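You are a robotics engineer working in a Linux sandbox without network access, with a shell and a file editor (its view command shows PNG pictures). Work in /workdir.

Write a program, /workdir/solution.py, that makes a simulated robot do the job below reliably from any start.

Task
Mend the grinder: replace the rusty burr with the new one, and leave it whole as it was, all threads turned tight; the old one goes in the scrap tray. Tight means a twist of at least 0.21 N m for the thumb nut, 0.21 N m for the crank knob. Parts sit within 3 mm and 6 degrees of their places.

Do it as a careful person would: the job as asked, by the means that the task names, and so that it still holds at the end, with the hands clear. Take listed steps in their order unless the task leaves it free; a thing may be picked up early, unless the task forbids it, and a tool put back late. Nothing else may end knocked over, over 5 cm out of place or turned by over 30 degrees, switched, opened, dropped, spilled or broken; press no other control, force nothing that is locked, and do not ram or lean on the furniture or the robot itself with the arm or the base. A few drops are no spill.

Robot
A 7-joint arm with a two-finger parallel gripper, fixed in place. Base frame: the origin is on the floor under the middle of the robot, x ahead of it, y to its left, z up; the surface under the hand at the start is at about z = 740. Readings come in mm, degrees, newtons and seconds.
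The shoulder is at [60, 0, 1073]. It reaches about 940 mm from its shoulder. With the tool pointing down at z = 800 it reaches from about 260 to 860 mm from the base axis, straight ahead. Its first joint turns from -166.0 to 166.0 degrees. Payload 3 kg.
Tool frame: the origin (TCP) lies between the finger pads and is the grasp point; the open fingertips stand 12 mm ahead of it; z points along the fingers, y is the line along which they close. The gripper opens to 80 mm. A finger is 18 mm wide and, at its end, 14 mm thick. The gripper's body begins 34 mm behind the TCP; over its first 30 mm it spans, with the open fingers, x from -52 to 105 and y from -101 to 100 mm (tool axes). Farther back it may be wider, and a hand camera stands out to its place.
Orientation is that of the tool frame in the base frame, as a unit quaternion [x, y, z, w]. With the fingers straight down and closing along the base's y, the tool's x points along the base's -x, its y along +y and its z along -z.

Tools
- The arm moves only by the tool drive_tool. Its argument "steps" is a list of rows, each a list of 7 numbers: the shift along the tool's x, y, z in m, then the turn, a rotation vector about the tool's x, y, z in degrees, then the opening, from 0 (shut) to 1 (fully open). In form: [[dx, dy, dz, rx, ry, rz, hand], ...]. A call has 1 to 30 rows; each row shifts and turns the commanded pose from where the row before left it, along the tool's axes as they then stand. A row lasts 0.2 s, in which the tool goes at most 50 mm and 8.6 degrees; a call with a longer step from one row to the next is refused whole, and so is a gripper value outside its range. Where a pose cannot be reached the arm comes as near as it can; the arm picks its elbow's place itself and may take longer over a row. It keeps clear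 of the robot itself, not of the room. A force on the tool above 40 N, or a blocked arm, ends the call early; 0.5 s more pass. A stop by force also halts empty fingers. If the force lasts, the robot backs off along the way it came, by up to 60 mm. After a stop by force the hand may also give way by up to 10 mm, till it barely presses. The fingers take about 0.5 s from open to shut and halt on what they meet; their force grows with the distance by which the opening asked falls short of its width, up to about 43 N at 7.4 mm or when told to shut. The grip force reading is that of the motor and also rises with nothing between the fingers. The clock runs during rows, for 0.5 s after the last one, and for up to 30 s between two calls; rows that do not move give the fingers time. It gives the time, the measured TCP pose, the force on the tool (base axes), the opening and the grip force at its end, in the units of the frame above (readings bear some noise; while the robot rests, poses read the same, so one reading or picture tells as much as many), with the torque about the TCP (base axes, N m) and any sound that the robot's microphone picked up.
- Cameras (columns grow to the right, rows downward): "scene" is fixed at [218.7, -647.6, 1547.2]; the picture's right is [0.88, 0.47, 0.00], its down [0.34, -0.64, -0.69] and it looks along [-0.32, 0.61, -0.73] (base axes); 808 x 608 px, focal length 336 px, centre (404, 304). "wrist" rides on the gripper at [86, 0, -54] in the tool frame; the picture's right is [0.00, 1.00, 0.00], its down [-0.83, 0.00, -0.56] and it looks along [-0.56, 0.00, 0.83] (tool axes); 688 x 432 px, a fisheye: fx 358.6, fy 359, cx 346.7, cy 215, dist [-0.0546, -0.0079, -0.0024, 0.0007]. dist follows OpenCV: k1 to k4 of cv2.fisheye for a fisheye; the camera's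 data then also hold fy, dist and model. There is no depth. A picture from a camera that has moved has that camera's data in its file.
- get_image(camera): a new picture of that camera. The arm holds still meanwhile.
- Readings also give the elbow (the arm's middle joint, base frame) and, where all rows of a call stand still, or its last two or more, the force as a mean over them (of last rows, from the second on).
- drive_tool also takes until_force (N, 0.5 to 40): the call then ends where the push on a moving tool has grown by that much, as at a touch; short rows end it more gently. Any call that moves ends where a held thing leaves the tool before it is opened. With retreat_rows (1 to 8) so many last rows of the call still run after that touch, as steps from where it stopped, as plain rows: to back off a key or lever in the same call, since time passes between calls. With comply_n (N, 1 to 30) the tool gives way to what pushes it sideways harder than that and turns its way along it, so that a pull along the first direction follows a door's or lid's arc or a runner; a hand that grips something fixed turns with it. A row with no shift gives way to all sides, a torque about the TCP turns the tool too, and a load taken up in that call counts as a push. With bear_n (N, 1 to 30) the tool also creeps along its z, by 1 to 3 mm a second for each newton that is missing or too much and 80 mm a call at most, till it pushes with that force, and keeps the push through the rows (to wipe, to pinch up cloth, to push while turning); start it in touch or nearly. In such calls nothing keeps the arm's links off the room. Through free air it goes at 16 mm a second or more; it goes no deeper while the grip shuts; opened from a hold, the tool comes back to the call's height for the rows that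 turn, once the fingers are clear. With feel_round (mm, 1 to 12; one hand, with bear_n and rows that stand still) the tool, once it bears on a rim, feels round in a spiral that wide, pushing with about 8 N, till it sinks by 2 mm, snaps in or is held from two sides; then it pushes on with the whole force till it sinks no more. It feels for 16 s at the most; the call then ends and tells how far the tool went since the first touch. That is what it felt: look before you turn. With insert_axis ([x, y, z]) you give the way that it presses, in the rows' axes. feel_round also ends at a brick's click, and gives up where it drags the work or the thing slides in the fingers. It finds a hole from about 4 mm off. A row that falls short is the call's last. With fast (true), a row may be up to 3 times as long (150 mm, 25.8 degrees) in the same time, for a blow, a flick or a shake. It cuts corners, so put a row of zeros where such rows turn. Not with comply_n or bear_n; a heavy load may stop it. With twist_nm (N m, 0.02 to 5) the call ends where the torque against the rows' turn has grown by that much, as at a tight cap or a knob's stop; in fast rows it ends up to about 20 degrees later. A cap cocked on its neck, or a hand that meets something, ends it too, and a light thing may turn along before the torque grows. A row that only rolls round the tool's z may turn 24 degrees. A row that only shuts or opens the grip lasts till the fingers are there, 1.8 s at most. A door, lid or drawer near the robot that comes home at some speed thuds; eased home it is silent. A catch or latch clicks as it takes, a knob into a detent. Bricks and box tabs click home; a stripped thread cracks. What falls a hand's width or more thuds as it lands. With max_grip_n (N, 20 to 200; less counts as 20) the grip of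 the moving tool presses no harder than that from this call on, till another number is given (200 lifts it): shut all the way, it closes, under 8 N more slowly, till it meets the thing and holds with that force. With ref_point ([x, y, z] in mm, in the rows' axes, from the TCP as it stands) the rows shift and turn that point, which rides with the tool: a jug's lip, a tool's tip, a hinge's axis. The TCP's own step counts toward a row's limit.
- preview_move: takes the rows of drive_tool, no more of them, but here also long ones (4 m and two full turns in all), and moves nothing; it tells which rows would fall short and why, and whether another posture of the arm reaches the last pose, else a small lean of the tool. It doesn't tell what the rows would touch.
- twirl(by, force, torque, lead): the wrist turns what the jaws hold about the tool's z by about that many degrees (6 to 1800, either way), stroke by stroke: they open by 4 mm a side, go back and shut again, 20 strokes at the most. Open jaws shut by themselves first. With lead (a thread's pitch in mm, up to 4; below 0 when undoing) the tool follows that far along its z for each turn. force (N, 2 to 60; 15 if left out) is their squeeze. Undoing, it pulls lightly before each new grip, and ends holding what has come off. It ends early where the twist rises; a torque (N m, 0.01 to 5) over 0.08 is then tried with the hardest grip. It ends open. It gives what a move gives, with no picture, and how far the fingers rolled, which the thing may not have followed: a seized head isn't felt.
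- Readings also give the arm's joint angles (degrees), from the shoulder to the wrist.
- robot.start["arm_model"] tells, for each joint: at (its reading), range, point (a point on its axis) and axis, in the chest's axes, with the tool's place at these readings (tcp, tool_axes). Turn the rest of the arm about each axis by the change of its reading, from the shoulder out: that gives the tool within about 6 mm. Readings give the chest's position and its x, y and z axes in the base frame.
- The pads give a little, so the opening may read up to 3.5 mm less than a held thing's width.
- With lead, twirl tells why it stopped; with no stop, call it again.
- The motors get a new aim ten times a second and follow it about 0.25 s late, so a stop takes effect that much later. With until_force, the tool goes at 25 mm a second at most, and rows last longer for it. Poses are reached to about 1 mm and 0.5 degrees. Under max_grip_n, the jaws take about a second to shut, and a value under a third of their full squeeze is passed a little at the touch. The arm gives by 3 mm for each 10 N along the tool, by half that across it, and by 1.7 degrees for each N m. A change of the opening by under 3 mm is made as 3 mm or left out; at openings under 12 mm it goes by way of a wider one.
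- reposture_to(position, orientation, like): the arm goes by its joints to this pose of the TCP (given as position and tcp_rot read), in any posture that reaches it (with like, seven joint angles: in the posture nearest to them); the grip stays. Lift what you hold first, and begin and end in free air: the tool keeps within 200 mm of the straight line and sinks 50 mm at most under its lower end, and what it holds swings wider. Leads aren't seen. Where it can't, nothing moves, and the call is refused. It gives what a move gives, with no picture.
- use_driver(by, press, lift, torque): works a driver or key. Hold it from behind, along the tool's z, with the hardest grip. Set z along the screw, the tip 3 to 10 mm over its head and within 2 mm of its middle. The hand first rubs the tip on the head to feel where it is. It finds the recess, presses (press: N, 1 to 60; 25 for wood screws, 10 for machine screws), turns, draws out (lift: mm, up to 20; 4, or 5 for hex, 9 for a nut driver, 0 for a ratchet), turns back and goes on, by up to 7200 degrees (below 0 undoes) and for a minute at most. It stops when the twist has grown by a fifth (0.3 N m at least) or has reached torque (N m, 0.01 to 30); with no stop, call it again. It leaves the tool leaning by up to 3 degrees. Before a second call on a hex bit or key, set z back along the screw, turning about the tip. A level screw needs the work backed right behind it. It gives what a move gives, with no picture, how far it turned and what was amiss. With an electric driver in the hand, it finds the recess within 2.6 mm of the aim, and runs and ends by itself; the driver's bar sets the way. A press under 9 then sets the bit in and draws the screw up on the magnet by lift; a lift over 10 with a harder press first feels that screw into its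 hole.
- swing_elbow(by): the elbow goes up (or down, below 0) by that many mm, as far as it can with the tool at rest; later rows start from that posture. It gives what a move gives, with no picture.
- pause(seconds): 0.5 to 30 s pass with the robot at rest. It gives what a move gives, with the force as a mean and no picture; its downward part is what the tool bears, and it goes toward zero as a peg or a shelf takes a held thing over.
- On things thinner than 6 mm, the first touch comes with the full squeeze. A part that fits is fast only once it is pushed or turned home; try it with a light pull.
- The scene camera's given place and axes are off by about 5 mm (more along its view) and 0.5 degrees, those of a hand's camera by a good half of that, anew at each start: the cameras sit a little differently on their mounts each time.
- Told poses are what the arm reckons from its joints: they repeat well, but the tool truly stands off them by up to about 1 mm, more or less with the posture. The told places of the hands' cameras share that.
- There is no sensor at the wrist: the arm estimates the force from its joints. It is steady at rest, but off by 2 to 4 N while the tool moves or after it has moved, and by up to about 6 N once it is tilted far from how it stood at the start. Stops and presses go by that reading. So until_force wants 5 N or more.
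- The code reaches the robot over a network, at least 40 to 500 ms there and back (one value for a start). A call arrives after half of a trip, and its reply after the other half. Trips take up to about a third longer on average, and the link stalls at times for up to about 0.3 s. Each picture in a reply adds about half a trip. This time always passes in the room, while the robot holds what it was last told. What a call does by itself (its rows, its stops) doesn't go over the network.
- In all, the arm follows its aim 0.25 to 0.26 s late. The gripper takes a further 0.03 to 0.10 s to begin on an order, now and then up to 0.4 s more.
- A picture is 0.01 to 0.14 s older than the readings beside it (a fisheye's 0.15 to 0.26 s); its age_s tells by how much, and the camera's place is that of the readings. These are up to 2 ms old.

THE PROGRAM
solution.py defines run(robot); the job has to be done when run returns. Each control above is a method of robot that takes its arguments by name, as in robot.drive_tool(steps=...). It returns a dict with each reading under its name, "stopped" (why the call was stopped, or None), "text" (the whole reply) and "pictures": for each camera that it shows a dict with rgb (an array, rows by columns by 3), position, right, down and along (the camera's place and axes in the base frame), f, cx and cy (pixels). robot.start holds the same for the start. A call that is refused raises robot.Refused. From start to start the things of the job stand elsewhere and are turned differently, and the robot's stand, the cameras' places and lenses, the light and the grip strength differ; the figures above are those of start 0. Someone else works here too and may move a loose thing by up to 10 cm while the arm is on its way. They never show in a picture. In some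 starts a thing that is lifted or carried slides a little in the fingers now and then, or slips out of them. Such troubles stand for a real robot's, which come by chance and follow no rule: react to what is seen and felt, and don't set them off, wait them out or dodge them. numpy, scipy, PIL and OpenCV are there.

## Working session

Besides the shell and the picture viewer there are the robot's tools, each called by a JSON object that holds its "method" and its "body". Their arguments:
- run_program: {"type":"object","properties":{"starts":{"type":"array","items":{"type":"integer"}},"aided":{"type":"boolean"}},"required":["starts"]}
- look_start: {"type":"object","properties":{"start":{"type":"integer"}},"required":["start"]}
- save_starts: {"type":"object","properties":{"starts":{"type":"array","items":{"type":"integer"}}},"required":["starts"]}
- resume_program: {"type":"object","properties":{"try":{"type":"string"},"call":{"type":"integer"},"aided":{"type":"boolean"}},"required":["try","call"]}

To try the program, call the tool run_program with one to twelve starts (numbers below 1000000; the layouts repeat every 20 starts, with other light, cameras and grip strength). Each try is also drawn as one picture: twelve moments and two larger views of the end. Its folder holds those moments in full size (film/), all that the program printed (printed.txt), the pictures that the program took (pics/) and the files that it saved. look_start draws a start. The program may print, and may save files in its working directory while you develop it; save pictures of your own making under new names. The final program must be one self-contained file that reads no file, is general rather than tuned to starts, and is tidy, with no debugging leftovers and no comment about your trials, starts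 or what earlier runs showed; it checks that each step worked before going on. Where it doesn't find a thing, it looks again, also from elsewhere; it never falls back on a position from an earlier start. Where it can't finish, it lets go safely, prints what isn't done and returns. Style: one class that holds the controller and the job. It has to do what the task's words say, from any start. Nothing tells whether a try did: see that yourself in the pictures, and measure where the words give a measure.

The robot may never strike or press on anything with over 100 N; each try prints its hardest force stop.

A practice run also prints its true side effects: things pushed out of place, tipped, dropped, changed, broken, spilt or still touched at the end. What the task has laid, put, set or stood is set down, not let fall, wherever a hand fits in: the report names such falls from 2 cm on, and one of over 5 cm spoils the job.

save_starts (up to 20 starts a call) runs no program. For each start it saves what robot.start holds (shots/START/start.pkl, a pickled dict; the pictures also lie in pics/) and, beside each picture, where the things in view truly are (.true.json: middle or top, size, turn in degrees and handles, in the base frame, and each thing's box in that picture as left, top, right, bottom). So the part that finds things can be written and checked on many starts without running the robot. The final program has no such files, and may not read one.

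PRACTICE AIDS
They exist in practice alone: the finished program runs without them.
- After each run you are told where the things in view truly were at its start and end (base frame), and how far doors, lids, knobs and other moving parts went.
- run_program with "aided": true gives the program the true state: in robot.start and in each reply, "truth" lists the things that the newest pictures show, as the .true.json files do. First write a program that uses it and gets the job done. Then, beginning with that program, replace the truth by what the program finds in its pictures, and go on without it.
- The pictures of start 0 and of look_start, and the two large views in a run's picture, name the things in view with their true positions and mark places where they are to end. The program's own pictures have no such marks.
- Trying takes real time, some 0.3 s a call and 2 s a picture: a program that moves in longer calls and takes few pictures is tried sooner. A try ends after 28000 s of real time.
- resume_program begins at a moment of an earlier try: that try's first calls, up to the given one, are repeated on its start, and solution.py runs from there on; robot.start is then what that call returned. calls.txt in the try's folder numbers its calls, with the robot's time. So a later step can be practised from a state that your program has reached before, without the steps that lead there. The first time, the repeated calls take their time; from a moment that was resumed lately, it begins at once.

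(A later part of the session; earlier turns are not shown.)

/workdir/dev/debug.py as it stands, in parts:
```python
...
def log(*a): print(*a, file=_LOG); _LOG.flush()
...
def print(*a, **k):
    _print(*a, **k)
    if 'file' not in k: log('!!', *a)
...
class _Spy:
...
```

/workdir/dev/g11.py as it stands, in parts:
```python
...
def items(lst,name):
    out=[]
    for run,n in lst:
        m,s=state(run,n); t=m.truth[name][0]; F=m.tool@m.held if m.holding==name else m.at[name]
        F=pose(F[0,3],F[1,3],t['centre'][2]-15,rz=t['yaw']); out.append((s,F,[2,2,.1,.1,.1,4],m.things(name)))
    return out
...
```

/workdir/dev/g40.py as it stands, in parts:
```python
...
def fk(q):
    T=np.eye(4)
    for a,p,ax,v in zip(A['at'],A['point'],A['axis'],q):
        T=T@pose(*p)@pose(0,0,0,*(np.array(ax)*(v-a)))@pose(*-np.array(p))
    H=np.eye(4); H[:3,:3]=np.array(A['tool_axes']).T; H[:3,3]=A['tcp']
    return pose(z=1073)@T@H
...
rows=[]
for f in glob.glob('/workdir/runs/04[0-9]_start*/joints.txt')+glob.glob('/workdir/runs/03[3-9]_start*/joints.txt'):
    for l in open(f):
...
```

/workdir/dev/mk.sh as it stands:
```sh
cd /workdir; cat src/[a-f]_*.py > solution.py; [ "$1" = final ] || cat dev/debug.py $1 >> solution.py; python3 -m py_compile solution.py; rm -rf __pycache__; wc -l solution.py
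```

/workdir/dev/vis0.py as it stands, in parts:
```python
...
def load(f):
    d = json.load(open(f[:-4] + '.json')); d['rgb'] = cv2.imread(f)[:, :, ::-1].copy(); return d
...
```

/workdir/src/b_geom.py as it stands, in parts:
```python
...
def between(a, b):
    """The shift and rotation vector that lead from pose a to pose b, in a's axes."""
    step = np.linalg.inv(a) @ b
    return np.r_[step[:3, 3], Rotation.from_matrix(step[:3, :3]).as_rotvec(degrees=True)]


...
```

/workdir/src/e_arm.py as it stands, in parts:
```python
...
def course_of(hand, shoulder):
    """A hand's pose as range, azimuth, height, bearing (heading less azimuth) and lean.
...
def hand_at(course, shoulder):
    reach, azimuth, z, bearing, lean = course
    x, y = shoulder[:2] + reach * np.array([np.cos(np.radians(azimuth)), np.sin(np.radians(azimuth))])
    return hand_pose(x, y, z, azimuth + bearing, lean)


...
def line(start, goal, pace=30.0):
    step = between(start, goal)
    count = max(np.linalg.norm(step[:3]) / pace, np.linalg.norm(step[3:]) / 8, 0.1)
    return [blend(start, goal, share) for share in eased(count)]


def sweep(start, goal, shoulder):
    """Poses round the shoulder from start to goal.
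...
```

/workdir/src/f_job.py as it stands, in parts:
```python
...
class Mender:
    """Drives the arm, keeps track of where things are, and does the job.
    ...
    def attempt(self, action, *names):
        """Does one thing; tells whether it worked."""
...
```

```bash
cd /workdir && grep -H 'twists knob' runs/044_start*/log.txt runs/042_start*/log.txt | cut -c10-17,26-200; grep -H 'twists [lr]' runs/044_start*/log.txt | cut -c10-17,26-200; grep -n -A45 'take_off rusty' runs/044_start114/log.txt | cut -c1-170
```

```text
start101:  twists knob 60(0.06) 60(0.05) 60(-0.01) 47*(-0.10) 4*(-0.20) 9*(-0.32) 28*(-0.29) 3*(-0.23)
start103:  twists knob 60(0.19) 60(-0.09) 60(-0.05) 28*(-0.09) 31*(-0.03) 4*(-0.21) 32*(-0.21) 2*(-0.21)
start104:  twists knob 60(0.02) 60(-0.07) 60(0.00) 42*(-0.15) 15*(-0.11) 5*(-0.24) 12*(-0.15) 30*(-0.36)
start105:  twists knob 60(0.08) 60(0.12) 60(0.08) 60(0.21) 4*(-0.04) 4*(0.06) 5*(-0.19) 12*(-0.05) 15*(-0.18)
start106:  twists knob 60(-0.11) 60(-0.10) 60(-0.01) 57*(-0.16) 8*(-0.01) 19*(-0.28) 23*(-0.42) 2*(-0.44)
start109:  twists knob 60(0.12) 60(-0.01) 60(-0.09) 17*(-0.09) 7*(-0.17) 28*(-0.59) 34*(-0.42) 4*(-0.22)
start110:  twists knob 60(0.15) 60(0.20) 60(0.10) 50*(0.04) 50*(-0.28) 3*(-0.18) 3*(-0.09) 4*(-0.20)
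start114:  twists knob 60(0.48) 60(0.18) 60(0.14) 60(0.54) 8*(0.18) 4*(0.17) 10*(0.11) 10*(0.08) 18*(0.08)
start116:  twists knob 60(0.03) 60(0.07) 60(0.16) 54*(0.01) 9*(-0.28) 10*(-0.19) 13*(-0.14) 30*(-0.19)
start119:  twists knob 60(-0.19) 60(-0.02) 60(-0.03) 60(0.24) 31*(-0.24) 13*(-0.39) 3*(-0.41) 5*(-0.26) 14*(-0.37)
start80/  twists knob 60(-0.07) 60(-0.05) 60(0.07) 60(0.12) 17*(-0.02) 18*(-0.34) 21*(-0.21) 24*(-0.34) 26*(-0.31)
start82/  twists knob 60(0.05) 60(0.00) 60(0.06) 47*(-0.16) 3*(-0.14) 10*(-0.20) 47*(0.05) 3*(-0.01)
start86/  twists knob 60(0.02) 60(0.18) 60(0.15) 51*(-0.01) 12*(-0.14) 9*(-0.19) 17*(-0.17) 25*(-0.20)
start87/  twists knob 60(0.17) 60(0.03) 60(0.17) 60(0.24) 5*(-0.12) 3*(-0.15) 3*(-0.14) 48*(-0.40) 6*(-0.31)
start88/  twists knob 60(0.19) 60(0.23) 60(0.19) 21*(0.23) 18*(0.04) 23*(0.10) 45*(-0.06) 1*(0.13)
start90/  twists knob 5*(-0.29) 6*(-0.36) 6*(-0.34) 8*(-0.43) 9*(-0.38)
start91/  twists knob 60(0.02) 60(0.07) 60(0.21) 60(0.12) 25*(-0.10) 5*(-0.18) 4*(-0.05) 8*(-0.04) 3*(-0.29)
start92/  twists knob 60(0.02) 60(0.21) 60(0.22) 51*(-0.27) 41*(-0.11) 1*(-0.17) 2*(-0.25) 4*(-0.29)
start95/  twists knob 60(0.08) 60(0.11) 60(0.00) 50*(-0.29) 4*(-0.29) 3*(-0.06) 28*(-0.06) 21*(-0.33)
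start97/  twists knob 60(-0.17) 60(-0.17) 60(-0.01) 21*(-0.16) 29*(-0.24) 3*(-0.20) 8*(-0.31) 7*(-0.21)
start98/  twists knob 60(0.03) 60(0.00) 60(0.20) 60(0.33) 6*(-0.09) 19*(-0.18) 16*(-0.21) 51*(-0.17) 6*(-0.34)
start101:  twists right nut 60(0.04) 43*(-0.02) 17*(-0.38) 18*(-0.14) 21*(-0.23) 22*(-0.52)
start101:  twists left nut 11*(-0.12) 48*(0.19) 24*(-0.11) 26*(-0.45) 33*(-0.22)
start101:  twists right nut 22*(-0.14) 22*(-0.11) 23*(-0.14) 23*(0.23) 23*(0.08)
start103:  twists right nut 60(-0.10) 60(0.22) 14*(-0.27) 15*(-0.10) 17*(-0.37) 24*(-0.17) 30*(-0.11)
start103:  twists left nut 21*(-0.03) 14*(0.02) 22*(-0.07) 59(0.33) 18*(-0.14)
start103:  twists right nut 4*(0.02) 1*(-0.03) 1*(-0.13) 31*(0.16) 31*(0.27)
start104:  twists right nut 60(0.02) 55*(-0.38) 11*(-0.30) 12*(-0.40) 14*(-0.31) 16*(-0.07)
start104:  twists left nut 38*(-0.31) 15*(0.07) 10*(-0.30) 31*(-0.08) 60(-0.03)
start104:  twists right nut 15*(-0.07) 15*(-0.09) 15*(-0.11) 16*(-0.02) 15*(0.01)
start105:  twists right nut 12*(0.17) 60(0.11) 60(0.07) 28*(0.12) 46*(0.09) 1*(-0.05) 3*(-0.42) 6*(0.14)
start105:  twists left nut 9*(0.09) 15*(0.21) 34*(0.05) 60(0.31) 59(0.36)
start105:  twists right nut 4*(-0.16) 4*(-0.24) 5*(0.26) 5*(0.22) 4*(0.17)
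start106:  twists right nut 60(-0.01) 26*(-0.28) 32*(-0.23) 8*(-0.21) 1*(0.19) 60(0.33)
start106:  twists left nut 4*(-0.18) 2*(-0.09) 22*(-0.31) 28*(-0.17) 35*(-0.29)
start106:  twists right nut 4*(-0.22) 5*(-0.33) 4*(-0.12) 5*(-0.08) 4*(0.03)
start109:  twists right nut 60(-0.27) 60(-0.24) 60(0.12) 30*(-0.26) 34*(-0.20) 1*(-0.11) 37*(-0.21) 60(0.10)
start109:  twists left nut 39*(-0.09) 33*(0.10) 60(0.07) 13*(-0.40) 15*(-0.39) 15*(-0.35) 16*(-0.25) 18*(-0.27)
start109:  twists right nut 43*(0.01) -0*(0.00) 43*(-0.06) 60(0.16) 45*(0.08)
start110:  twists right nut 60(0.12) 29*(0.01) 1*(0.37) 1*(0.06) 44*(0.06) 3*(0.08)
start110:  twists left nut 34*(-0.38) 37*(-0.21) 1*(0.13) 40*(-0.16) 47*(0.38)
start110:  twists right nut 2*(0.04) 3*(-0.07) 3*(0.14) 3*(0.06) 3*(0.15)
start114:  twists right nut 14*(0.29) 41*(-0.07) 15*(0.45) 12*(-0.12) 15*(0.13)
start114:  twists left nut 36*(0.27) 5*(0.20) 2*(0.05) 2*(0.30) 1*(0.27)
start114:  twists right nut 15*(0.29) 14*(-0.15) 16*(0.16) 13*(-0.14) 16*(0.50)
start116:  twists right nut 8*(0.05) 43*(0.10) 50*(0.03) 6*(-0.10) 6*(-0.12)
start116:  twists left nut 0*(0.21) 2*(0.37) 0*(0.23) 47*(0.45) 60(0.43)
start116:  twists right nut 7*(-0.23) 9*(-0.12) 11*(-0.20) 14*(0.11) 12*(-0.03)
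start119:  twists right nut 60(0.06) 59*(-0.29) 13*(-0.28) 17*(-0.43) 20*(-0.41) 22*(-0.49)
start119:  twists left nut 26*(-0.07) 16*(-0.03) 20*(-0.05) 59(0.28) 1*(0.10)
start119:  twists right nut 22*(-0.38) 22*(-0.33) 21*(-0.33) 23*(-0.02) 23*(-0.07)
64:== persist take_off rusty burr #205 t=538 cpu=32
65-  #209 press 0.2 [-0.4  -0.35] [-1.7, -1.1, 1.0] 
66-  #211 closed 23.0 39.9 [634.  40. 812.  20.  55.] [ 25.  35.  14. 115. 144.  24.  13.]
67-  #212 press -0.7 [ 0.39 -0.25] [-1.7, -1.6, -2.5] foot 57.2
68-  #214 hold [-0.3  0.2  0.   0. ] 0.82 w 23.0 
69-  #216 hold [0.1 0.2 0.  0. ] 0.85 w 23.0 
70-  #218 press 1.9 [-0.07  0.87] [-1.3, -1.0, 2.5] foot -0.1
71-  #221 confirm rusty burr True [0.79 0.78 0.79 0.78 0.79 0.79 0.78 0.78 0.79] [ 99. 160.  -0.] 
72-== persist put_on new burr #221 t=567 cpu=33
73-  #225 confirm new burr False [0.06 0.04 0.04 0.07 0.08 0.07 0.09 0.09 0.09] [-130.   74.    0.] 
74-!! Trouble: the new burr is not where it was.
75-== recover new burr #225 t=584 cpu=34
76-== hunt new burr #226 t=586 cpu=34
77-  spot new burr True [0.72 0.71 0.44 0.44 0.44 0.42] 
78-  #238 confirm new burr True [0.64 0.65 0.66 0.66 0.65 0.65 0.66 0.65 0.65] [-78.  99.  -0.] 
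79-  #240 press 0.2 [-0.39  0.37] [0.4, 0.1, 0.7] 
80-  #242 confirm new burr True [0.64 0.64 0.63 0.64 0.64 0.63 0.64 0.64 0.66] [-78.  99.   0.] 
81-  #244 closed 23.0 39.9 [735.  47. 773. 372.  -0.] [  20.   65.   38.   74.  -43.   56. -172.]
82-  #246 hold [-0.  -0.3 -0.2  0. ] 0.62 w 23.0 
83-  #248 press 2.3 [-0.25  0.27] [-0.4, -0.5, 4.3] foot 0.3
84-  #251 confirm new burr True [0.67 0.67 0.67 0.68 0.67 0.67 0.67 0.66 0.67] [-220.   60.    0.] 
85-  #254 confirm new burr True [0.7  0.7  0.7  0.7  0.68 0.7  0.7  0.7  0.69] [-220.   61.    0.] 
86-  #256 press 0.0 [-0.55 -0.76] [-2.2, 0.6, 1.1] 
87-  #258 confirm new burr True [0.63 0.63 0.64 0.64 0.63 0.64 0.63 0.64 0.54] [-220.   61.    0.] 
88-  #260 closed 23.0 39.6 [712.  58. 774.  29.  55.] [ 30.  55.  32.  93. 116.  12.  20.]
89-  #262 hold [-0.5  0.1 -0.   0. ] 0.67 w 23.0 
90-  #264 press -0.4 [ 0.15 -0.27] [-2.2, -0.1, -0.1] foot 126.1
91-  #265 hold [-0.4  0.1 -0.   0. ] 0.70 w 23.0 
92-  #266 press -0.0 [-0.12 -0.19] [-2.0, 0.1, -0.7] foot 125.0
93-  #267 press -0.3 [ 0.08 -0.29] [-1.1, -0.6, 0.2] foot 119.2
94-  #268 press -0.1 [-0.62 -0.49] [0.2, -0.7, 0.6] foot 104.4
95-  #269 press -0.5 [-0.02 -0.49] [-0.9, -0.6, 0.3] foot 98.5
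96-  #270 press -0.3 [ 0.08 -0.19] [-1.0, -0.4, 0.7] foot 70.2
97-  #271 press -0.6 [-0.32 -0.49] [-0.5, -0.8, -0.3] foot 64.4
98-  #272 press 0.1 [ 0.58 -0.29] [-0.5, -1.6, 0.6] foot 50.1
99-  #273 press 0.2 [ 0.38 -0.19] [-0.1, -2.6, 2.0] foot 44.7
100-  #274 press -0.4 [ 0.58 -0.29] [-0.1, -2.7, 2.4] foot 39.6
101-  #275 press 2.4 [ 0.58 -0.39] [-1.9, -4.1, 7.5] foot 37.9
102-  #278 seat new burr 0.74 [ 0.1  0.2  0.   0.2  0.  -0. ] 
103-== persist put_on ring #278 t=722 cpu=76
104-  #280 confirm ring True [0.95 0.95 0.95] [ 281. -120.    0.] 
105-  #282 press -0.6 [-0.3  0.6] [-1.2, 0.7, 2.3] 
106-  #284 confirm ring True [0.97 0.97 0.95] [ 281. -120.    0.] 
107-  #286 closed 56.6 40.0 [612.  12. 769.  35.  55.] [ -7.  40.  14. 117. 121.  32.  19.]
108-  #288 hold [-0.1 -0.6 -0.   0. ] 0.93 w 56.6 
109-  #290 press 0.0 [-0.4  -0.48] [-1.1, 0.1, -0.6] foot 48.0
```

{"method": "save_starts", "body": {"starts": [113,133,153,173,193,109,129,149,169,121,141,161,125,145,139,159,137,157,120,140]}}

```text
shots/113: start.pkl, pics/000_scene.true.json, pics/000_wrist.true.json
shots/133: start.pkl, pics/000_scene.true.json, pics/000_wrist.true.json
shots/153: start.pkl, pics/000_scene.true.json, pics/000_wrist.true.json
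shots/173: start.pkl, pics/000_scene.true.json, pics/000_wrist.true.json
shots/193: start.pkl, pics/000_scene.true.json, pics/000_wrist.true.json
shots/109: start.pkl, pics/000_scene.true.json, pics/000_wrist.true.json
shots/129: start.pkl, pics/000_scene.true.json, pics/000_wrist.true.json
shots/149: start.pkl, pics/000_scene.true.json, pics/000_wrist.true.json
shots/169: start.pkl, pics/000_scene.true.json, pics/000_wrist.true.json
shots/121: start.pkl, pics/000_scene.true.json, pics/000_wrist.true.json
shots/141: start.pkl, pics/000_scene.true.json, pics/000_wrist.true.json
shots/161: start.pkl, pics/000_scene.true.json, pics/000_wrist.true.json
shots/125: start.pkl, pics/000_scene.true.json, pics/000_wrist.true.json
shots/145: start.pkl, pics/000_scene.true.json, pics/000_wrist.true.json
shots/139: start.pkl, pics/000_scene.true.json, pics/000_wrist.true.json
shots/159: start.pkl, pics/000_scene.true.json, pics/000_wrist.true.json
shots/137: start.pkl, pics/000_scene.true.json, pics/000_wrist.true.json
shots/157: start.pkl, pics/000_scene.true.json, pics/000_wrist.true.json
shots/120: start.pkl, pics/000_scene.true.json, pics/000_wrist.true.json
shots/140: start.pkl, pics/000_scene.true.json, pics/000_wrist.true.json
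```

```bash
cd /workdir && ls -t dev | tr '\n' ' '; echo; ls runs | tr '\n' ' '; echo; grep -l 'twist' dev/*.py; cat > /tmp/a.py <<'E'
import pickle,glob,numpy as np
for f in sorted(glob.glob('/workdir/shots/*/start.pkl'),key=lambda f:(int(f.split('/')[-2])%20,int(f.split('/')[-2]))):
    d=pickle.load(open(f,'rb')); print(f.split('/')[-2],np.round(d['joint angles']),np.round(d['position']),np.round(d['tcp_rot'],2),np.round(d['elbow']))
E
python3 /tmp/a.py
```

```text
bak resume.py a.png g40.py g31.py g30.py g29.py g28.py drop.py g27.py g26.py g25.py g24.py g23.py g22.py g21.py debug.py g20.py g19.py g18.py g9.py g17.py g16.py g15.py g14.py g13.py g12.py g11.py v.py g10.py ed.py g8.py bundle.py rec.py mk.sh g7.py core.py kin3.py g6.py cal.pkl g5.py g4.py g3.py e5.py g2.py g1.py vis0.py e3.py kin2.py kin.py lib0.py hv.py e4.py l.sh e2.py b.png mont.py e1.py s.png m18.png m12.png m6.png m0.png 
002_start0 003_start0 004_start0 005_start0 006_start0 007_start0 008_start0 009_start5 010_start0 011_start0 012_start0 013_start0 014_start0 015_start0 015_start1 015_start11 015_start13 015_start16 015_start17 015_start18 015_start19 015_start3 015_start4 015_start5 015_start9 016_start0 016_start13 016_start5 017_start0 017_start13 017_start5 018_start0 018_start13 018_start2 018_start5 018_start6 018_start7 019_start0 020_start0 021_start0 021_start10 021_start12 021_start13 021_start5 021_start6 021_start7 021_start8 022_start0 023_start0 024_start0 025_start0 026_start0 027_start0 028_start0 029_start21 029_start22 029_start23 029_start24 029_start26 029_start29 029_start31 029_start33 029_start34 029_start35 029_start36 029_start39 030_start22 031_start40 031_start42 031_start45 031_start46 031_start47 031_start48 031_start50 031_start52 031_start53 031_start56 031_start57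 031_start58 032_start53 033_start61 033_start63 033_start64 033_start65 033_start66 033_start69 033_start71 033_start73 033_start74 033_start75 033_start76 033_start79 034_start71 035_start73 036_start66 037_start75 038_start40 039_start40 040_start40 041_start40 042_start80 042_start82 042_start86 042_start87 042_start88 042_start90 042_start91 042_start92 042_start93 042_start95 042_start97 042_start98 043_start93 044_start101 044_start103 044_start104 044_start105 044_start106 044_start109 044_start110 044_start113 044_start114 044_start116 044_start119 044_start133 
dev/debug.py
0 [ 67.  -6.   1. 119.   0.  67.  68.] [ 252.  486. 1114.] [-0.  1. -0.  0.] [  77.   46. 1396.]
120 [ 35. -16.   1. 140.   0.  56.  36.] [ 419.  264. 1046.] [0. 1. 0. 0.] [  53.   -3. 1400.]
140 [  4. -22.   1. 133.   0.  69.   4.] [ 494.   33. 1133.] [0. 1. 0. 0.] [  18.   -2. 1397.]
1 [-10. -15.  -2. 125.  -0.  70. -11.] [ 524.  -95. 1139.] [0. 1. 0. 0.] [  56.   -2. 1400.]
121 [ -8. -21. -14. 138.  -6.  63. -18.] [ 461. -168. 1088.] [0. 1. 0. 0.] [  19.  -14. 1397.]
141 [-11. -19.  -2. 136.  -1.  63. -13.] [ 491. -103. 1088.] [0. 1. 0. 0.] [  36.    2. 1399.]
161 [-25. -31. -20. 139. -10.  71. -38.] [ 327. -291. 1129.] [0. 1. 0. 0.] [ -39.   15. 1384.]
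2 [ 60.  -6.   0. 123.   0.  64.  60.] [ 321.  445. 1093.] [0. 1. 0. 0.] [  84.   40. 1396.]
3 [  0. -32.  -2. 139.  -1.  73.  -1.] [ 441.  -12. 1144.] [0. 1. 0. 0.] [ -38.   -2. 1384.]
4 [ 55.  -9.   0. 132.   0.  57.  55.] [ 340.  397. 1052.] [0. 1. 0. 0.] [  78.   25. 1398.]
5 [ 31. -28.   1. 142.   0.  66.  31.] [ 401.  206. 1105.] [0. 1. 0. 0.] [  -5.  -37. 1391.]
125 [  8. -35. -47. 142. -27.  66. -21.] [ 358. -283. 1068.] [0. 1. 0. 0.] [ -66.  -79. 1364.]
145 [ 36. -35.   1. 141.   1.  74.  37.] [ 350.  223. 1149.] [0. 1. 0. 0.] [ -34.  -66. 1379.]
6 [ 68. -15.   1. 132.   0.  64.  69.] [ 226.  433. 1095.] [0. 1. 0. 0.] [  58.   -4. 1400.]
7 [ 16. -37.   1. 148.   1.  69.  16.] [ 397.  102. 1107.] [ 0.  1. -0.  0.] [ -60.  -32. 1375.]
8 [ 58. -15.   1. 125.   0.  70.  59.] [ 303.  408. 1140.] [-0.  1.  0.  0.] [ 5.7e+01 -1.0e+00  1.4e+03]
9 [ 68. -25.  18. 131.   8.  72.  82.] [  70.  429. 1148.] [-0.  1.  0.  0.] [  13.  -46. 1393.]
109 [ 71. -25.   1. 140.   0.  65.  71.] [ 191.  391. 1099.] [0. 1. 0. 0.] [  40.  -54. 1394.]
129 [ 57. -14.  49. 125.  12.  65. 100.] [-104.  474. 1097.] [ 0.  1.  0. -0.] [  -5.   14. 1393.]
149 [ 71. -17.   0. 133.   0.  64.  71.] [ 207.  430. 1100.] [0. 1. 0. 0.] [  55.  -15. 1399.]
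169 [ 81.   0.   0. 119.   0.  61.  81.] [ 144.  540. 1068.] [0. 1. 0. 0.] [  73.   81. 1389.]
10 [ 23. -44.  -4. 149.  -3.  75.  21.] [ 363.  100. 1129.] [0. 1. 0. 0.] [ -87.  -68. 1357.]
11 [  0. -22.   0. 143.   0.  59.   0.] [ 477.    3. 1064.] [0. 1. 0. 0.] [  16.   -0. 1397.]
12 [  8. -27.   1. 147.   0.  60.   8.] [ 447.   61. 1064.] [0. 1. 0. 0.] [  -9.   -8. 1392.]
13 [ 54. -13.   0. 132.   0.  61.  54.] [ 336.  383. 1081.] [0. 1. 0. 0.] [  64.    6. 1400.]
113 [ 58. -38.  54. 133.  31.  74.  96.] [-171.  373. 1109.] [ 0.  1. -0.  0.] [ -77.  -96. 1354.]
133 [ 59. -43.  49. 139.  32.  75.  90.] [-127.  358. 1099.] [0. 1. 0. 0.] [ -85. -118. 1341.]
153 [ 76.  -9.   1. 121.   0.  68.  77.] [ 174.  496. 1124.] [ 0.  1. -0.  0.] [  67.   34. 1398.]
173 [115.  -8.   2. 121.   0.  68. 117.] [-174.  453. 1122.] [ 0.  1.  0. -0.] [  43.   30. 1398.]
193 [ 67. -22.   1. 142.   0.  59.  68.] [ 215.  391. 1065.] [-0.  1.  0.  0.] [  43.  -36. 1397.]
14 [ 50.  -3.   1. 126.   0.  57.  51.] [ 388.  404. 1049.] [0. 1. 0. 0.] [ 100.   50. 1393.]
15 [ 98. -24. -34. 132. -14.  68.  71.] [ 286.  386. 1115.] [-0.  1.  0.  0.] [ 114.  -57. 1390.]
16 [ 70. -10.   1. 130.   0.  60.  70.] [ 222.  459. 1068.] [0. 1. 0. 0.] [  68.   25. 1399.]
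17 [  7. -13. -22. 128.  -5.  65. -12.] [ 524. -136. 1102.] [0. 1. 0. 0.] [  65.  -30. 1398.]
137 [  3. -30. -45. 131. -22.  72. -31.] [ 350. -336. 1123.] [0. 1. 0. 0.] [ -43.  -64. 1376.]
157 [-21. -29.  -1. 135.  -1.  74. -22.] [ 431. -153. 1154.] [0. 1. 0. 0.] [ -14.   26. 1390.]
18 [ 30. -29.   1. 138.   0.  70.  31.] [ 400.  207. 1131.] [-0.  1. -0.  0.] [  -9.  -38. 1390.]
19 [ -5. -30.  -1. 143.  -1.  67.  -6.] [ 447.  -45. 1107.] [0. 1. 0. 0.] [ -24.    6. 1389.]
139 [ -7. -23.  -3. 132.  -1.  71.  -9.] [ 485.  -74. 1142.] [0. 1. 0. 0.] [  13.    2. 1396.]
159 [-63.  -6.  -3. 125.  -0.  61. -65.] [ 272. -468. 1075.] [0. 1. 0. 0.] [  79.  -46. 1396.]
```

```bash
cd /workdir && cat > /tmp/a.py <<'E'
src=open('/workdir/dev/g40.py').read().split('rows=[]')[0]; exec(src)
for q0,q1 in (([46,-44,62,132,39,76,-31],[120,1.3,0,114,0,64.5,0]),([39,-50,64,131,44,80,-35],[117,1.3,0,114,0,64.5,0])):
    for s in np.linspace(0,1,9):
        print(course_of(fk(np.array(q0)+(np.array(q1)-q0)*s),sh).round())
E
python3 /tmp/a.py; grep -B1 -H reposture runs/04[0-4]_start*/joints.txt runs/03[1-9]_start*/joints.txt | cut -c6-150 | sed 's/joints.txt//' | head -90
```

```text
[ 451.  120. 1091.  180.   -0.]
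[ 457.  122. 1131.  180.   -4.]
[ 463.  122. 1161.  180.   -6.]
[ 472.  122. 1178.  181.   -7.]
[ 485.  121. 1181.  182.   -7.]
[ 502.  121. 1172.  182.   -6.]
[ 521.  120. 1152.  181.   -5.]
[ 541.  120. 1124.  181.   -2.]
[ 561.  120. 1091.  180.   -0.]
[ 453.  118. 1091.  180.   -0.]
[ 456.  120. 1139.  180.   -4.]
[ 459.  120. 1175.  180.   -7.]
[ 466.  120. 1195.  181.   -9.]
[ 478.  119. 1200.  182.   -9.]
[ 496.  118. 1190.  182.   -8.]
[ 517.  117. 1166.  182.   -5.]
[ 540.  117. 1131.  181.   -3.]
[ 561.  117. 1091.  180.   -0.]
040_start40/-754 drive_tool [  75.  -45.  -66.  128.  -42.   78. -107.] [  81. -214. 1319.] [ 527.  -39. 1091.] [0.1, 0.5, 1.2] 79.9
040_start40/:755 reposture_to [   4.    1.   -9.  114.    0.   64. -100.] [ 149.   -7. 1387.] [ 618.  -48. 1090.] [-1.1, -0.6, 0.7] 79.

040_start40/-806 drive_tool [107.  20. -71. 106.  20.  69.  86.] [  96.  149. 1361.] [ 495.  408. 1090.] [-1.3, -0.8, 0.4] 79.9
040_start40/:807 reposture_to [ 50.   1.  -6. 114.   0.  64.  50.] [ 124.   61. 1387.] [ 468.  383. 1090.] [-0.3, 1.3, 0.4] 79.9

040_start40/-848 drive_tool [ 22.  51. -68.  67.  46.  89.  80.] [ 335.   27. 1247.] [ 750. -209. 1090.] [-0.9, 0.8, -0.3] 79.9
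040_start40/:849 reposture_to [-15.   1.  -2. 114.  -0.  64.  50.] [ 146.  -26. 1387.] [ 596. -163. 1090.] [0.1, -0.5, 0.9] 79.9

040_start40/-889 drive_tool [ 94.  24. -69. 101.  24.  71.  84.] [ 127.  161. 1349.] [ 568.  342. 1091.] [0.3, -1.9, 0.6] 79.9
040_start40/:890 reposture_to [ 38.   1.  -4. 114.   0.  65.  50.] [ 134.   50. 1387.] [ 525.  312. 1090.] [-0.1, -1.0, 0.5] 79.9

040_start40/-927 drive_tool [ 91.  28. -81. 106.  29.  72.  80.] [ 139.  161. 1346.] [ 614.  211. 1090.] [-0.5, -0.7, -0.1] 37.6
040_start40/:928 reposture_to [ 39.   2. -18. 114.   0.  65.  50.] [ 143.   34. 1387.] [ 583.  199. 1090.] [-0.5, -0.4, 0.3] 37.6

040_start40/-1074 drive_tool [ 89.  35. -80. 100.  35.  76.  77.] [ 144.  190. 1325.] [ 622.  246. 1090.] [0.0, -0.6, 0.0] 66.0
040_start40/:1075 reposture_to [ 29.   1.  -5. 114.   0.  64.  50.] [ 142.   36. 1387.] [ 573.  225. 1090.] [0.5, -0.8, 1.7] 66.0

041_start40/-710 drive_tool [  93.   41. -112.  126.   39.   76.   70.] [ 127.  188. 1332.] [ 540.  -53. 1090.] [0.2, 1.3, -0.3] 80.1
041_start40/:711 reposture_to [  2.   2.  -9. 114.   0.  65.  50.] [ 150.   -9. 1387.] [ 617.  -62. 1090.] [-1.4, 0.4, -0.3] 80.1

041_start40/-738 drive_tool [ 83.  38. -64.  83.  35.  80.  81.] [ 162.  214. 1298.] [ 603.  405. 1090.] [-0.9, 0.9, -0.8] 80.1
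041_start40/:739 reposture_to [ 40.   1.  -4. 114.   0.  65.  50.] [ 132.   54. 1387.] [ 509.  335. 1090.] [-0.7, 0.3, 0.0] 80.1

041_start40/-750 drive_tool [  95.   38. -113.  127.   36.   73.   72.] [ 121.  175. 1342.] [ 540.  -54. 1090.] [-1.3, 1.6, -0.8] 80.1
041_start40/:751 reposture_to [  8.   1. -15. 114.   1.  65.  49.] [ 149.   -9. 1387.] [ 616.  -63. 1090.] [-1.0, 0.1, -0.4] 80.1

041_start40/-777 drive_tool [ 84.  42. -68.  82.  38.  82.  79.] [ 161.  223. 1289.] [ 607.  401. 1090.] [-0.1, -0.5, -0.9] 37.8
041_start40/:778 reposture_to [ 41.   1.  -5. 114.   0.  64.  50.] [ 132.   53. 1387.] [ 511.  331. 1090.] [-1.9, 0.6, -0.9] 37.8

041_start40/-898 drive_tool [ -12.   24.   60.   97.  -22.   72. -156.] [ 236.   37. 1345.] [ 544.  402. 1090.] [-0.6, -0.3, -0.6] 80.1
041_start40/:899 reposture_to [  33.    2.    6.  114.   -0.   65. -100.] [ 130.   57. 1387.] [ 491.  358. 1090.] [-0.2, -0.5, 0.8] 80.

041_start40/-982 drive_tool [  97.   39. -114.  128.   37.   74.  -49.] [ 113.  182. 1339.] [ 533.  -47. 1091.] [-0.9, 0.1, 0.4] 80.1
041_start40/:983 reposture_to [  2.   2.  -8. 114.   0.  65. -20.] [ 150.   -8. 1387.] [ 618.  -55. 1090.] [-0.8, -0.5, -0.3] 80.1

041_start40/-1009 drive_tool [  -3.   29.   88.  109.  -31.   72. -118.] [ 222.   75. 1347.] [ 225.  553. 1091.] [-0.1, -0.3, 0.4] 44.0
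041_start40/:1010 reposture_to [  64.    1.    9.  114.   -0.   65. -100.] [  87.   86. 1387.] [ 220.  537. 1090.] [-0.6, -0.2, 1.1] 44

041_start40/-1058 drive_tool [  73.  -42.  -66.  128.  -39.   76. -109.] [  77. -200. 1331.] [ 529.  -43. 1091.] [-0.2, 0.4, 1.0] 80.1
041_start40/:1059 reposture_to [   4.    1.   -9.  114.   -0.   65. -100.] [ 150.   -7. 1387.] [ 618.  -51. 1090.] [-0.1, 0.7, 0.3] 80.

041_start40/-1100 drive_tool [  64.  -41.  -40.  144.  -27.   71. -116.] [  38. -167. 1353.] [ 423.  112. 1091.] [-1.0, -0.3, -0.6] 80.
041_start40/:1101 reposture_to [  22.    2.   -5.  114.    0.   65. -100.] [ 147.   27. 1387.] [ 596.  164. 1090.] [0.1, -0.1, 0.4] 80.

041_start40/-1132 drive_tool [ 20.  49. -65.  68.  43.  88.  81.] [ 331.   21. 1253.] [ 745. -218. 1090.] [-0.4, -0.8, 0.1] 80.1
041_start40/:1133 reposture_to [-14.   1.  -4. 114.   0.  65.  50.] [ 146.  -27. 1387.] [ 594. -169. 1090.] [0.1, -1.6, 0.8] 80.1

041_start40/-1182 drive_tool [  80.  -54.  -67.  127.  -49.   84. -102.] [  94. -247. 1283.] [ 529.  -44. 1090.] [-0.1, -0.9, 0.1] 80.1
041_start40/:1183 reposture_to [  -0.    1.   -5.  114.    0.   65. -100.] [ 150.   -8. 1387.] [ 618.  -51. 1090.] [1.1, -0.5, -0.3] 80

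041_start40/-1219 drive_tool [ 59. -39. -37. 145. -24.  70.   0.] [  26. -152. 1360.] [ 423.  111. 1090.] [-1.1, -0.5, -0.2] 80.1
041_start40/:1220 reposture_to [ 22.   2.  -5. 114.   0.  65. -20.] [ 147.   27. 1387.] [ 596.  163. 1090.] [-0.7, -1.1, 2.0] 80.1

042_start80/-13 drive_tool [101.  29. -63.  99. -10.  65. -89.] [  95.  198. 1330.] [ 551.  407. 1090.] [-0.3, 1.0, 0.5] 80.0
042_start80/:14 reposture_to [ 45.   1.  -6. 114.   0.  65. -95.] [ 129.   58. 1387.] [ 491.  357. 1090.] [-0.3, -1.3, 0.3] 80.0

042_start82/-302 drive_tool [ 22. -22.  48. 131.  18.  66.  15.] [ -27.   32. 1386.] [ 183.  452. 1090.] [0.5, -0.4, -2.4] 37.7
042_start82/:303 reposture_to [ 65.   1.  10. 114.  -0.  64.  30.] [  84.   86. 1387.] [ 207.  540. 1090.] [-0.5, -2.2, -1.8] 37.7

042_start92/-15 drive_tool [ 112.   40.  -87.  113.    7.   54. -108.] [  58.  221. 1314.] [ 584.  303. 1090.] [-1.8, -0.8, -2.1] 80.0
042_start92/:16 reposture_to [  38.    1.   -8.  114.    0.   65. -100.] [ 137.   46. 1387.] [ 545.  280. 1090.] [0.7, 0.1, 0.7] 80.0

042_start93/-379 drive_tool [123.   0.  -9. 116. -21.  69. 108.] [  24.   77. 1388.] [-114.  515. 1090.] [-0.2, 0.0, -0.3] 40.5
042_start93/:380 reposture_to [118.   1.  -9. 114.   0.  64.  50.] [  31.   84. 1387.] [-120.  530. 1090.] [0.4, -1.0, 0.7] 40.5

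042_start93/-392 drive_tool [124.   0. -10. 116. -20.  69. 108.] [  25.   76. 1389.] [-114.  514. 1091.] [0.6, 0.5, -0.2] 40.5
042_start93/:393 reposture_to [119.   1. -10. 114.   0.  64.  50.] [  30.   84. 1387.] [-119.  531. 1090.] [-1.0, -1.4, 0.1] 40.5

042_start93/-405 drive_tool [125.   0. -11. 116. -19.  69. 108.] [  26.   75. 1389.] [-116.  513. 1090.] [-0.2, -0.4, -1.1] 40.5
042_start93/:406 reposture_to [120.   1. -11. 114.   0.  65.  50.] [  30.   85. 1387.] [-121.  530. 1090.] [0.1, -1.3, 0.4] 40.5

042_start93/-418 drive_tool [124.   0. -10. 116. -20.  69. 108.] [  25.   76. 1389.] [-114.  513. 1090.] [0.4, -1.2, -0.6] 40.5
042_start93/:419 reposture_to [118.   1. -10. 114.   0.  64.  50.] [  30.   85. 1387.] [-120.  530. 1090.] [0.8, -2.2, -0.4] 40.5

042_start95/-13 drive_tool [119.  31. -81. 110.  -5.  61. -92.] [  47.  191. 1338.] [ 520.  374. 1090.] [0.7, -0.6, 0.0] 80.0
042_start95/:14 reposture_to [ 41.   1.  -2. 114.   0.  65. -96.] [ 130.   57. 1387.] [ 494.  353. 1090.] [0.1, -0.8, 1.6] 80.0

042_start97/-9 drive_tool [  60.  -16.  -66.  122.  -16.   65. -164.] [  97.  -86. 1386.] [ 568. -100. 1090.] [-0.8, 0.4, -0.7] 79.9
042_start97/:10 reposture_to [   4.    1.  -16.  114.    1.   65. -101.] [ 148.  -16. 1387.] [ 609. -109. 1090.] [0.2, 0.9, -0.6] 79.9

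042_start98/-23 drive_tool [ 85.  32. -58.  88.  27.  76.  70.] [ 147.  195. 1320.] [ 568.  424. 1090.] [-0.5, 0.7, 0.2] 43.9
042_start98/:24 reposture_to [ 45.   1.  -6. 114.   0.  65.  50.] [ 129.   58. 1387.] [ 490.  359. 1090.] [-0.2, 0.4, -1.3] 43.9

043_start93/-399 drive_tool [  16.   22.   98.  117.  -23.   68. -123.] [ 139.  108. 1371.] [ -97.  519. 1090.] [0.6, -0.9, -0.4] 38.3
043_start93/:400 reposture_to [  88.    1.   19.  114.   -0.   65. -100.] [  36.   87. 1387.] [-102.  536. 1090.] [-0.4, -0.3, -1.4] 38

044_start103/-262 drive_tool [ -22.   32.   71.   96.  -31.   75. -155.] [ 264.    1. 1328.] [ 577.  365. 1090.] [-1.8, 0.9, -1.1] 43.7
044_start103/:263 reposture_to [  29.    1.    7.  114.   -0.   64. -100.] [ 133.   51. 1387.] [ 518.  322. 1090.] [-0.5, 1.1, -1.7] 43
```

View /workdir/shots/113/pics/000_scene.png

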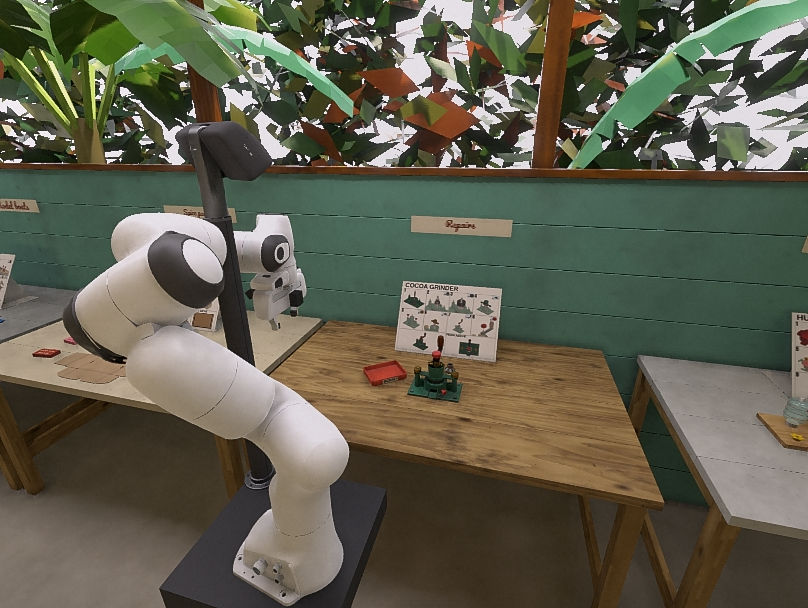

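```bash
cd /workdir && cat > /tmp/a.py <<'E'
import pickle,numpy as np,cv2
ims=[]
for st in (113,133,173,129,0,15):
    d=pickle.load(open(f'/workdir/shots/{st}/start.pkl','rb')); p=d['pictures']['scene']
    P,R,D,A=[np.array(p[k]) for k in('position','right','down','along')]
    def ray(u,v): return A+R*(u-p['cx'])/p['f']+D*(v-p['cy'])/p['f']
    def proj(X): X=np.array(X)-P; return (int(p['cx']+p['f']*X@R/(X@A)),int(p['cy']+p['f']*X@D/(X@A)))
    if st==113:
        r=ray(260,482); print(P,A,P+r*(740-P[2])/r[2])
        print([np.add(q,[0,0,1073]) for q in d['arm_model']['point']])
    im=np.array(p['rgb']).copy()
    pts=[proj(np.add(q,[0,0,1073])) for q in d['arm_model']['point']]+[proj(d['position'])]
    for a,b in zip(pts,pts[1:]): cv2.line(im,a,b,(255,0,0),1)
    ims.append(im[80:,:500])
cv2.imwrite('dev/a.png',np.vstack([np.hstack(ims[:3]),np.hstack(ims[3:])])[:,:,::-1])
E
python3 /tmp/a.py
```

```text
[ 399.1 -496.8 1548.9] [-0.2497  0.898  -0.3623] [-177.0465947   163.00711774  740.        ]
[array([  60.,    0., 1073.]), array([  60.,    0., 1073.]), array([ -40.4, -163.9, 1323.8]), array([ -76.8,  -96. , 1353.6]), array([-161.6,  285.6, 1316. ]), array([-161.6,  285.6, 1316. ]), array([-171.2,  373. , 1208.9])]
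```

View /workdir/dev/a.png

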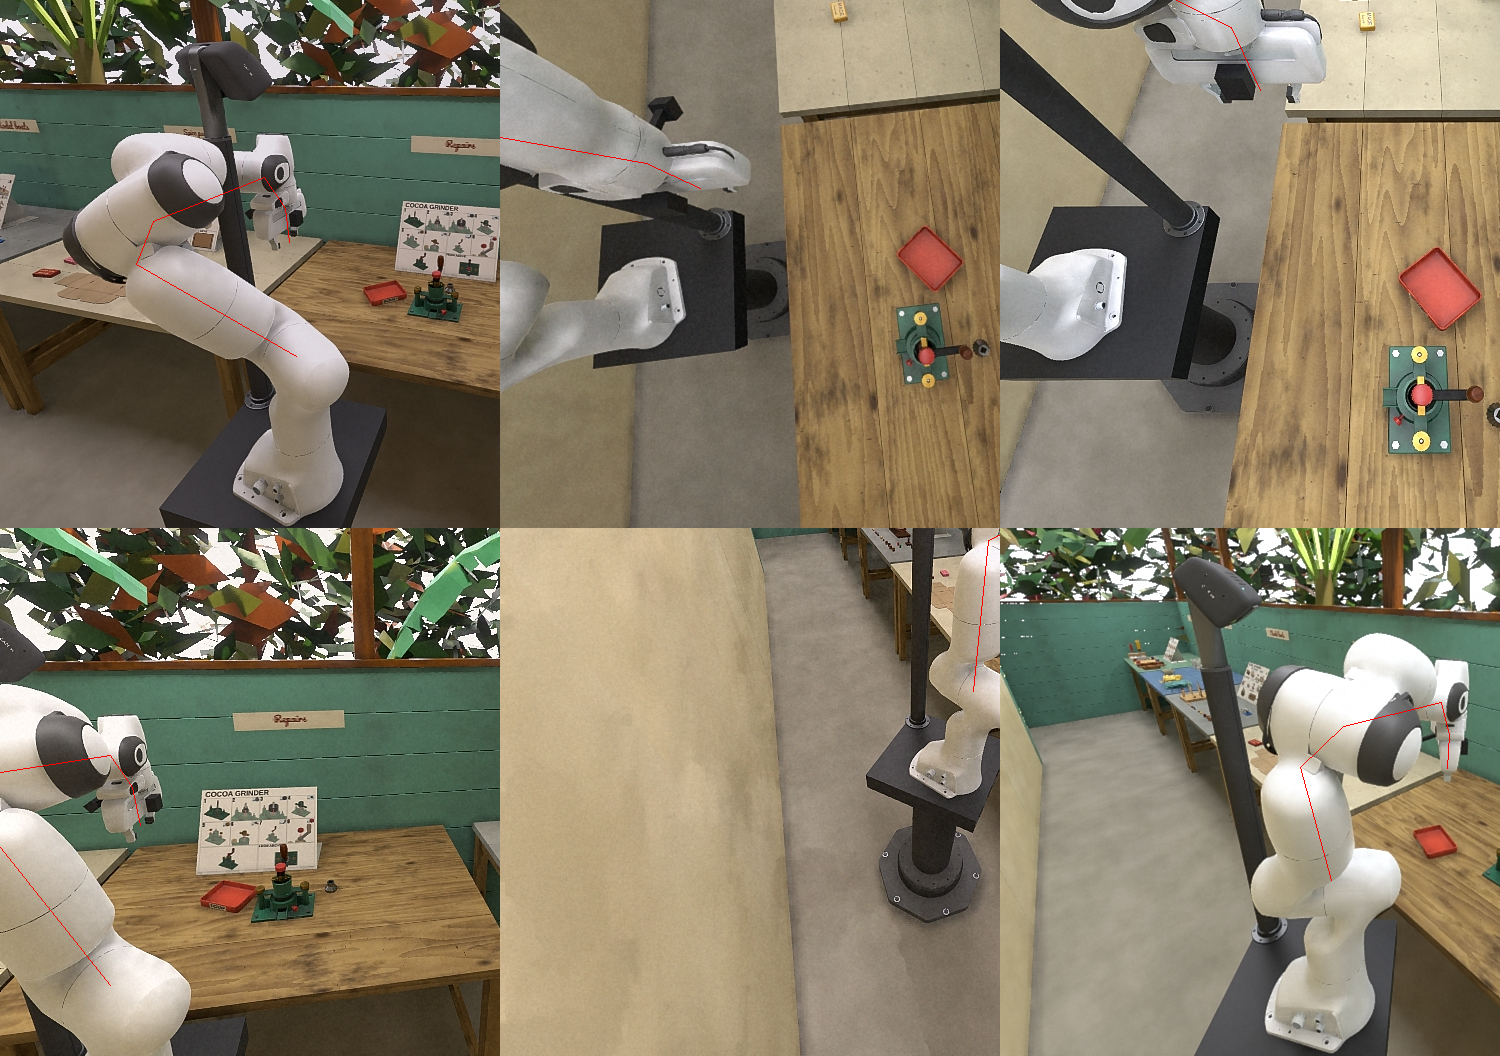

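```bash
cd /workdir && cat > /tmp/a.py <<'E'
import pickle,numpy as np,cv2
def cam(st):
    d=pickle.load(open(f'/workdir/shots/{st}/start.pkl','rb')); p=d['pictures']['scene']
    return d,p,[np.array(p[k]) for k in('position','right','down','along')]
def tri(obs):
    M=np.zeros((3,3));b=np.zeros(3)
    for st,u,v in obs:
        d,p,(P,R,D,A)=cam(st); r=A+R*(u-p['cx'])/p['f']+D*(v-p['cy'])/p['f']; r/=np.linalg.norm(r)
        Q=np.eye(3)-np.outer(r,r); M+=Q; b+=Q@P; print(st,P,A,p['f'],(P+r*(740-P[2])/r[2]).round())
    return np.linalg.solve(M,b)
print(tri([(113,260,482),(133,215,302),(173,185,300),(0,417,274),(15,270,487)]))
print(tri([(113,215,220),(15,215,217)]))
ims=[]
for st in (113,133):
    d,p,_=cam(st); ims+=[cv2.resize(np.array(p['rgb']),(808,608))]
cv2.imwrite('dev/a.png',np.hstack(ims)[:,:,::-1])
print({k:v for k,v in d.items() if k not in('pictures','arm_model')})
E
python3 /tmp/a.py
```

```text
113 [ 399.1 -496.8 1548.9] [-0.2497  0.898  -0.3623] 391.8 [-177.  163.  740.]
133 [  49.4  650.1 1546.7] [-0.1853  0.0225 -0.9824] 305.1 [-170.  164.  740.]
173 [ 218.6  650.  1546.9] [-4.113e-01 -3.000e-04 -9.115e-01] 401.8 [-155.  165.  740.]
0 [ 218.7 -647.6 1547.2] [-0.3224  0.6081 -0.7255] 336.4 [-168.  183.  740.]
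15 [ 219.8 -496.8 1548.8] [-0.0539  0.9144 -0.4013] 361.5 [-165.  148.  740.]
[-166.27074965  162.29796829  741.32366598]
113 [ 399.1 -496.8 1548.9] [-0.2497  0.898  -0.3623] 391.8 [-3262.  3704.   740.]
15 [ 219.8 -496.8 1548.8] [-0.0539  0.9144 -0.4013] 361.5 [-2381.  3886.   740.]
[-163.81670103  149.41139108 1427.00239985]
{'stopped': None, 'text': 'clock: 0.0\nposition: [-126.9, 358.3, 1098.8]\ntcp_rot: [0.0, 1.0, 0.0, 0.0]\ncontact_force: [-0.1, 0.0, 0.2]\nwrist_torque: [0.0, -0.03, 0.0]\nwidth: 80.0\ngripper_force: 0.0\njoint angles: [58.9, -43.0, 49.4, 139.3, 32.5, 74.6, 89.8]\nelbow: [-84.9, -118.1, 1341.1]\nchest position: [0.1, -0.1, 1073.1]\nchest axes: [[1.0, -0.0002, 0.0], [0.0002, 1.0, 0.0], [0.0, 0.0, 1.0]]', 'clock': 0.0, 'position': [-126.9, 358.3, 1098.8], 'tcp_rot': [0.0, 1.0, 0.0, 0.0], 'contact_force': [-0.1, 0.0, 0.2], 'wrist_torque': [0.0, -0.03, 0.0], 'width': 80.0, 'gripper_force': 0.0, 'joint angles': [58.9, -43.0, 49.4, 139.3, 32.5, 74.6, 89.8], 'elbow': [-84.9, -118.1, 1341.1], 'chest position': [0.1, -0.1, 1073.1], 'chest axes': [[1.0, -0.0002, 0.0], [0.0002, 1.0, 0.0], [0.0, 0.0, 1.0]]}
```

View /workdir/runs/044_start133/film.png

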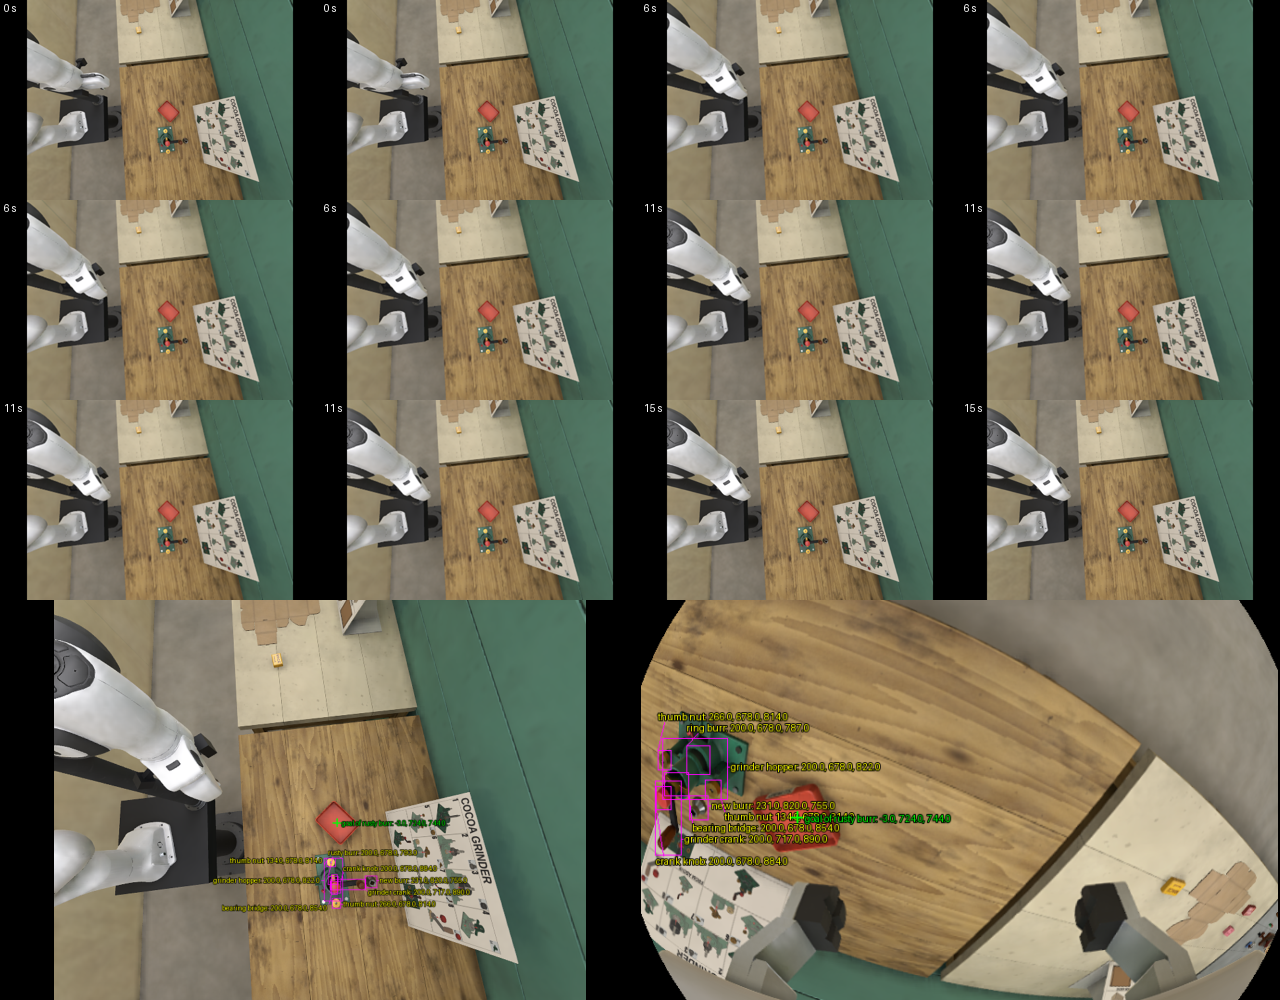

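```bash
cd /workdir && cat > /tmp/x.py <<'E'
def run(robot):
    m=Mender(_Spy(robot))
    def rows(way):
        out=[];aim=m.aim
        for g in way:
            s=between(aim,g);aim=g;out.append([*s[:3]/1000,*s[3:],1.0])
        return out
    c=course_of(m.aim,m.shoulder); log(c)
    for da in (-10,-20,-40,-60):
        g=hand_at([c[0],c[1]+da,c[2],c[3],0],m.shoulder)
        way=sweep(m.aim,g,m.shoulder)
        log(robot.preview_move(steps=rows(way))['text'][:400])
        log(m.attempt(m.move,way), course_of(m.tool,m.shoulder), m.reading['joint angles'], m.reading['elbow'], m.reading['contact_force'])
        robot.get_image(camera='scene')
    m.cramped=True
    log(m.attempt(m.straighten), m.reading['joint angles'])
E
sh dev/mk.sh "/tmp/x.py"
```

```text
1595 solution.py
```

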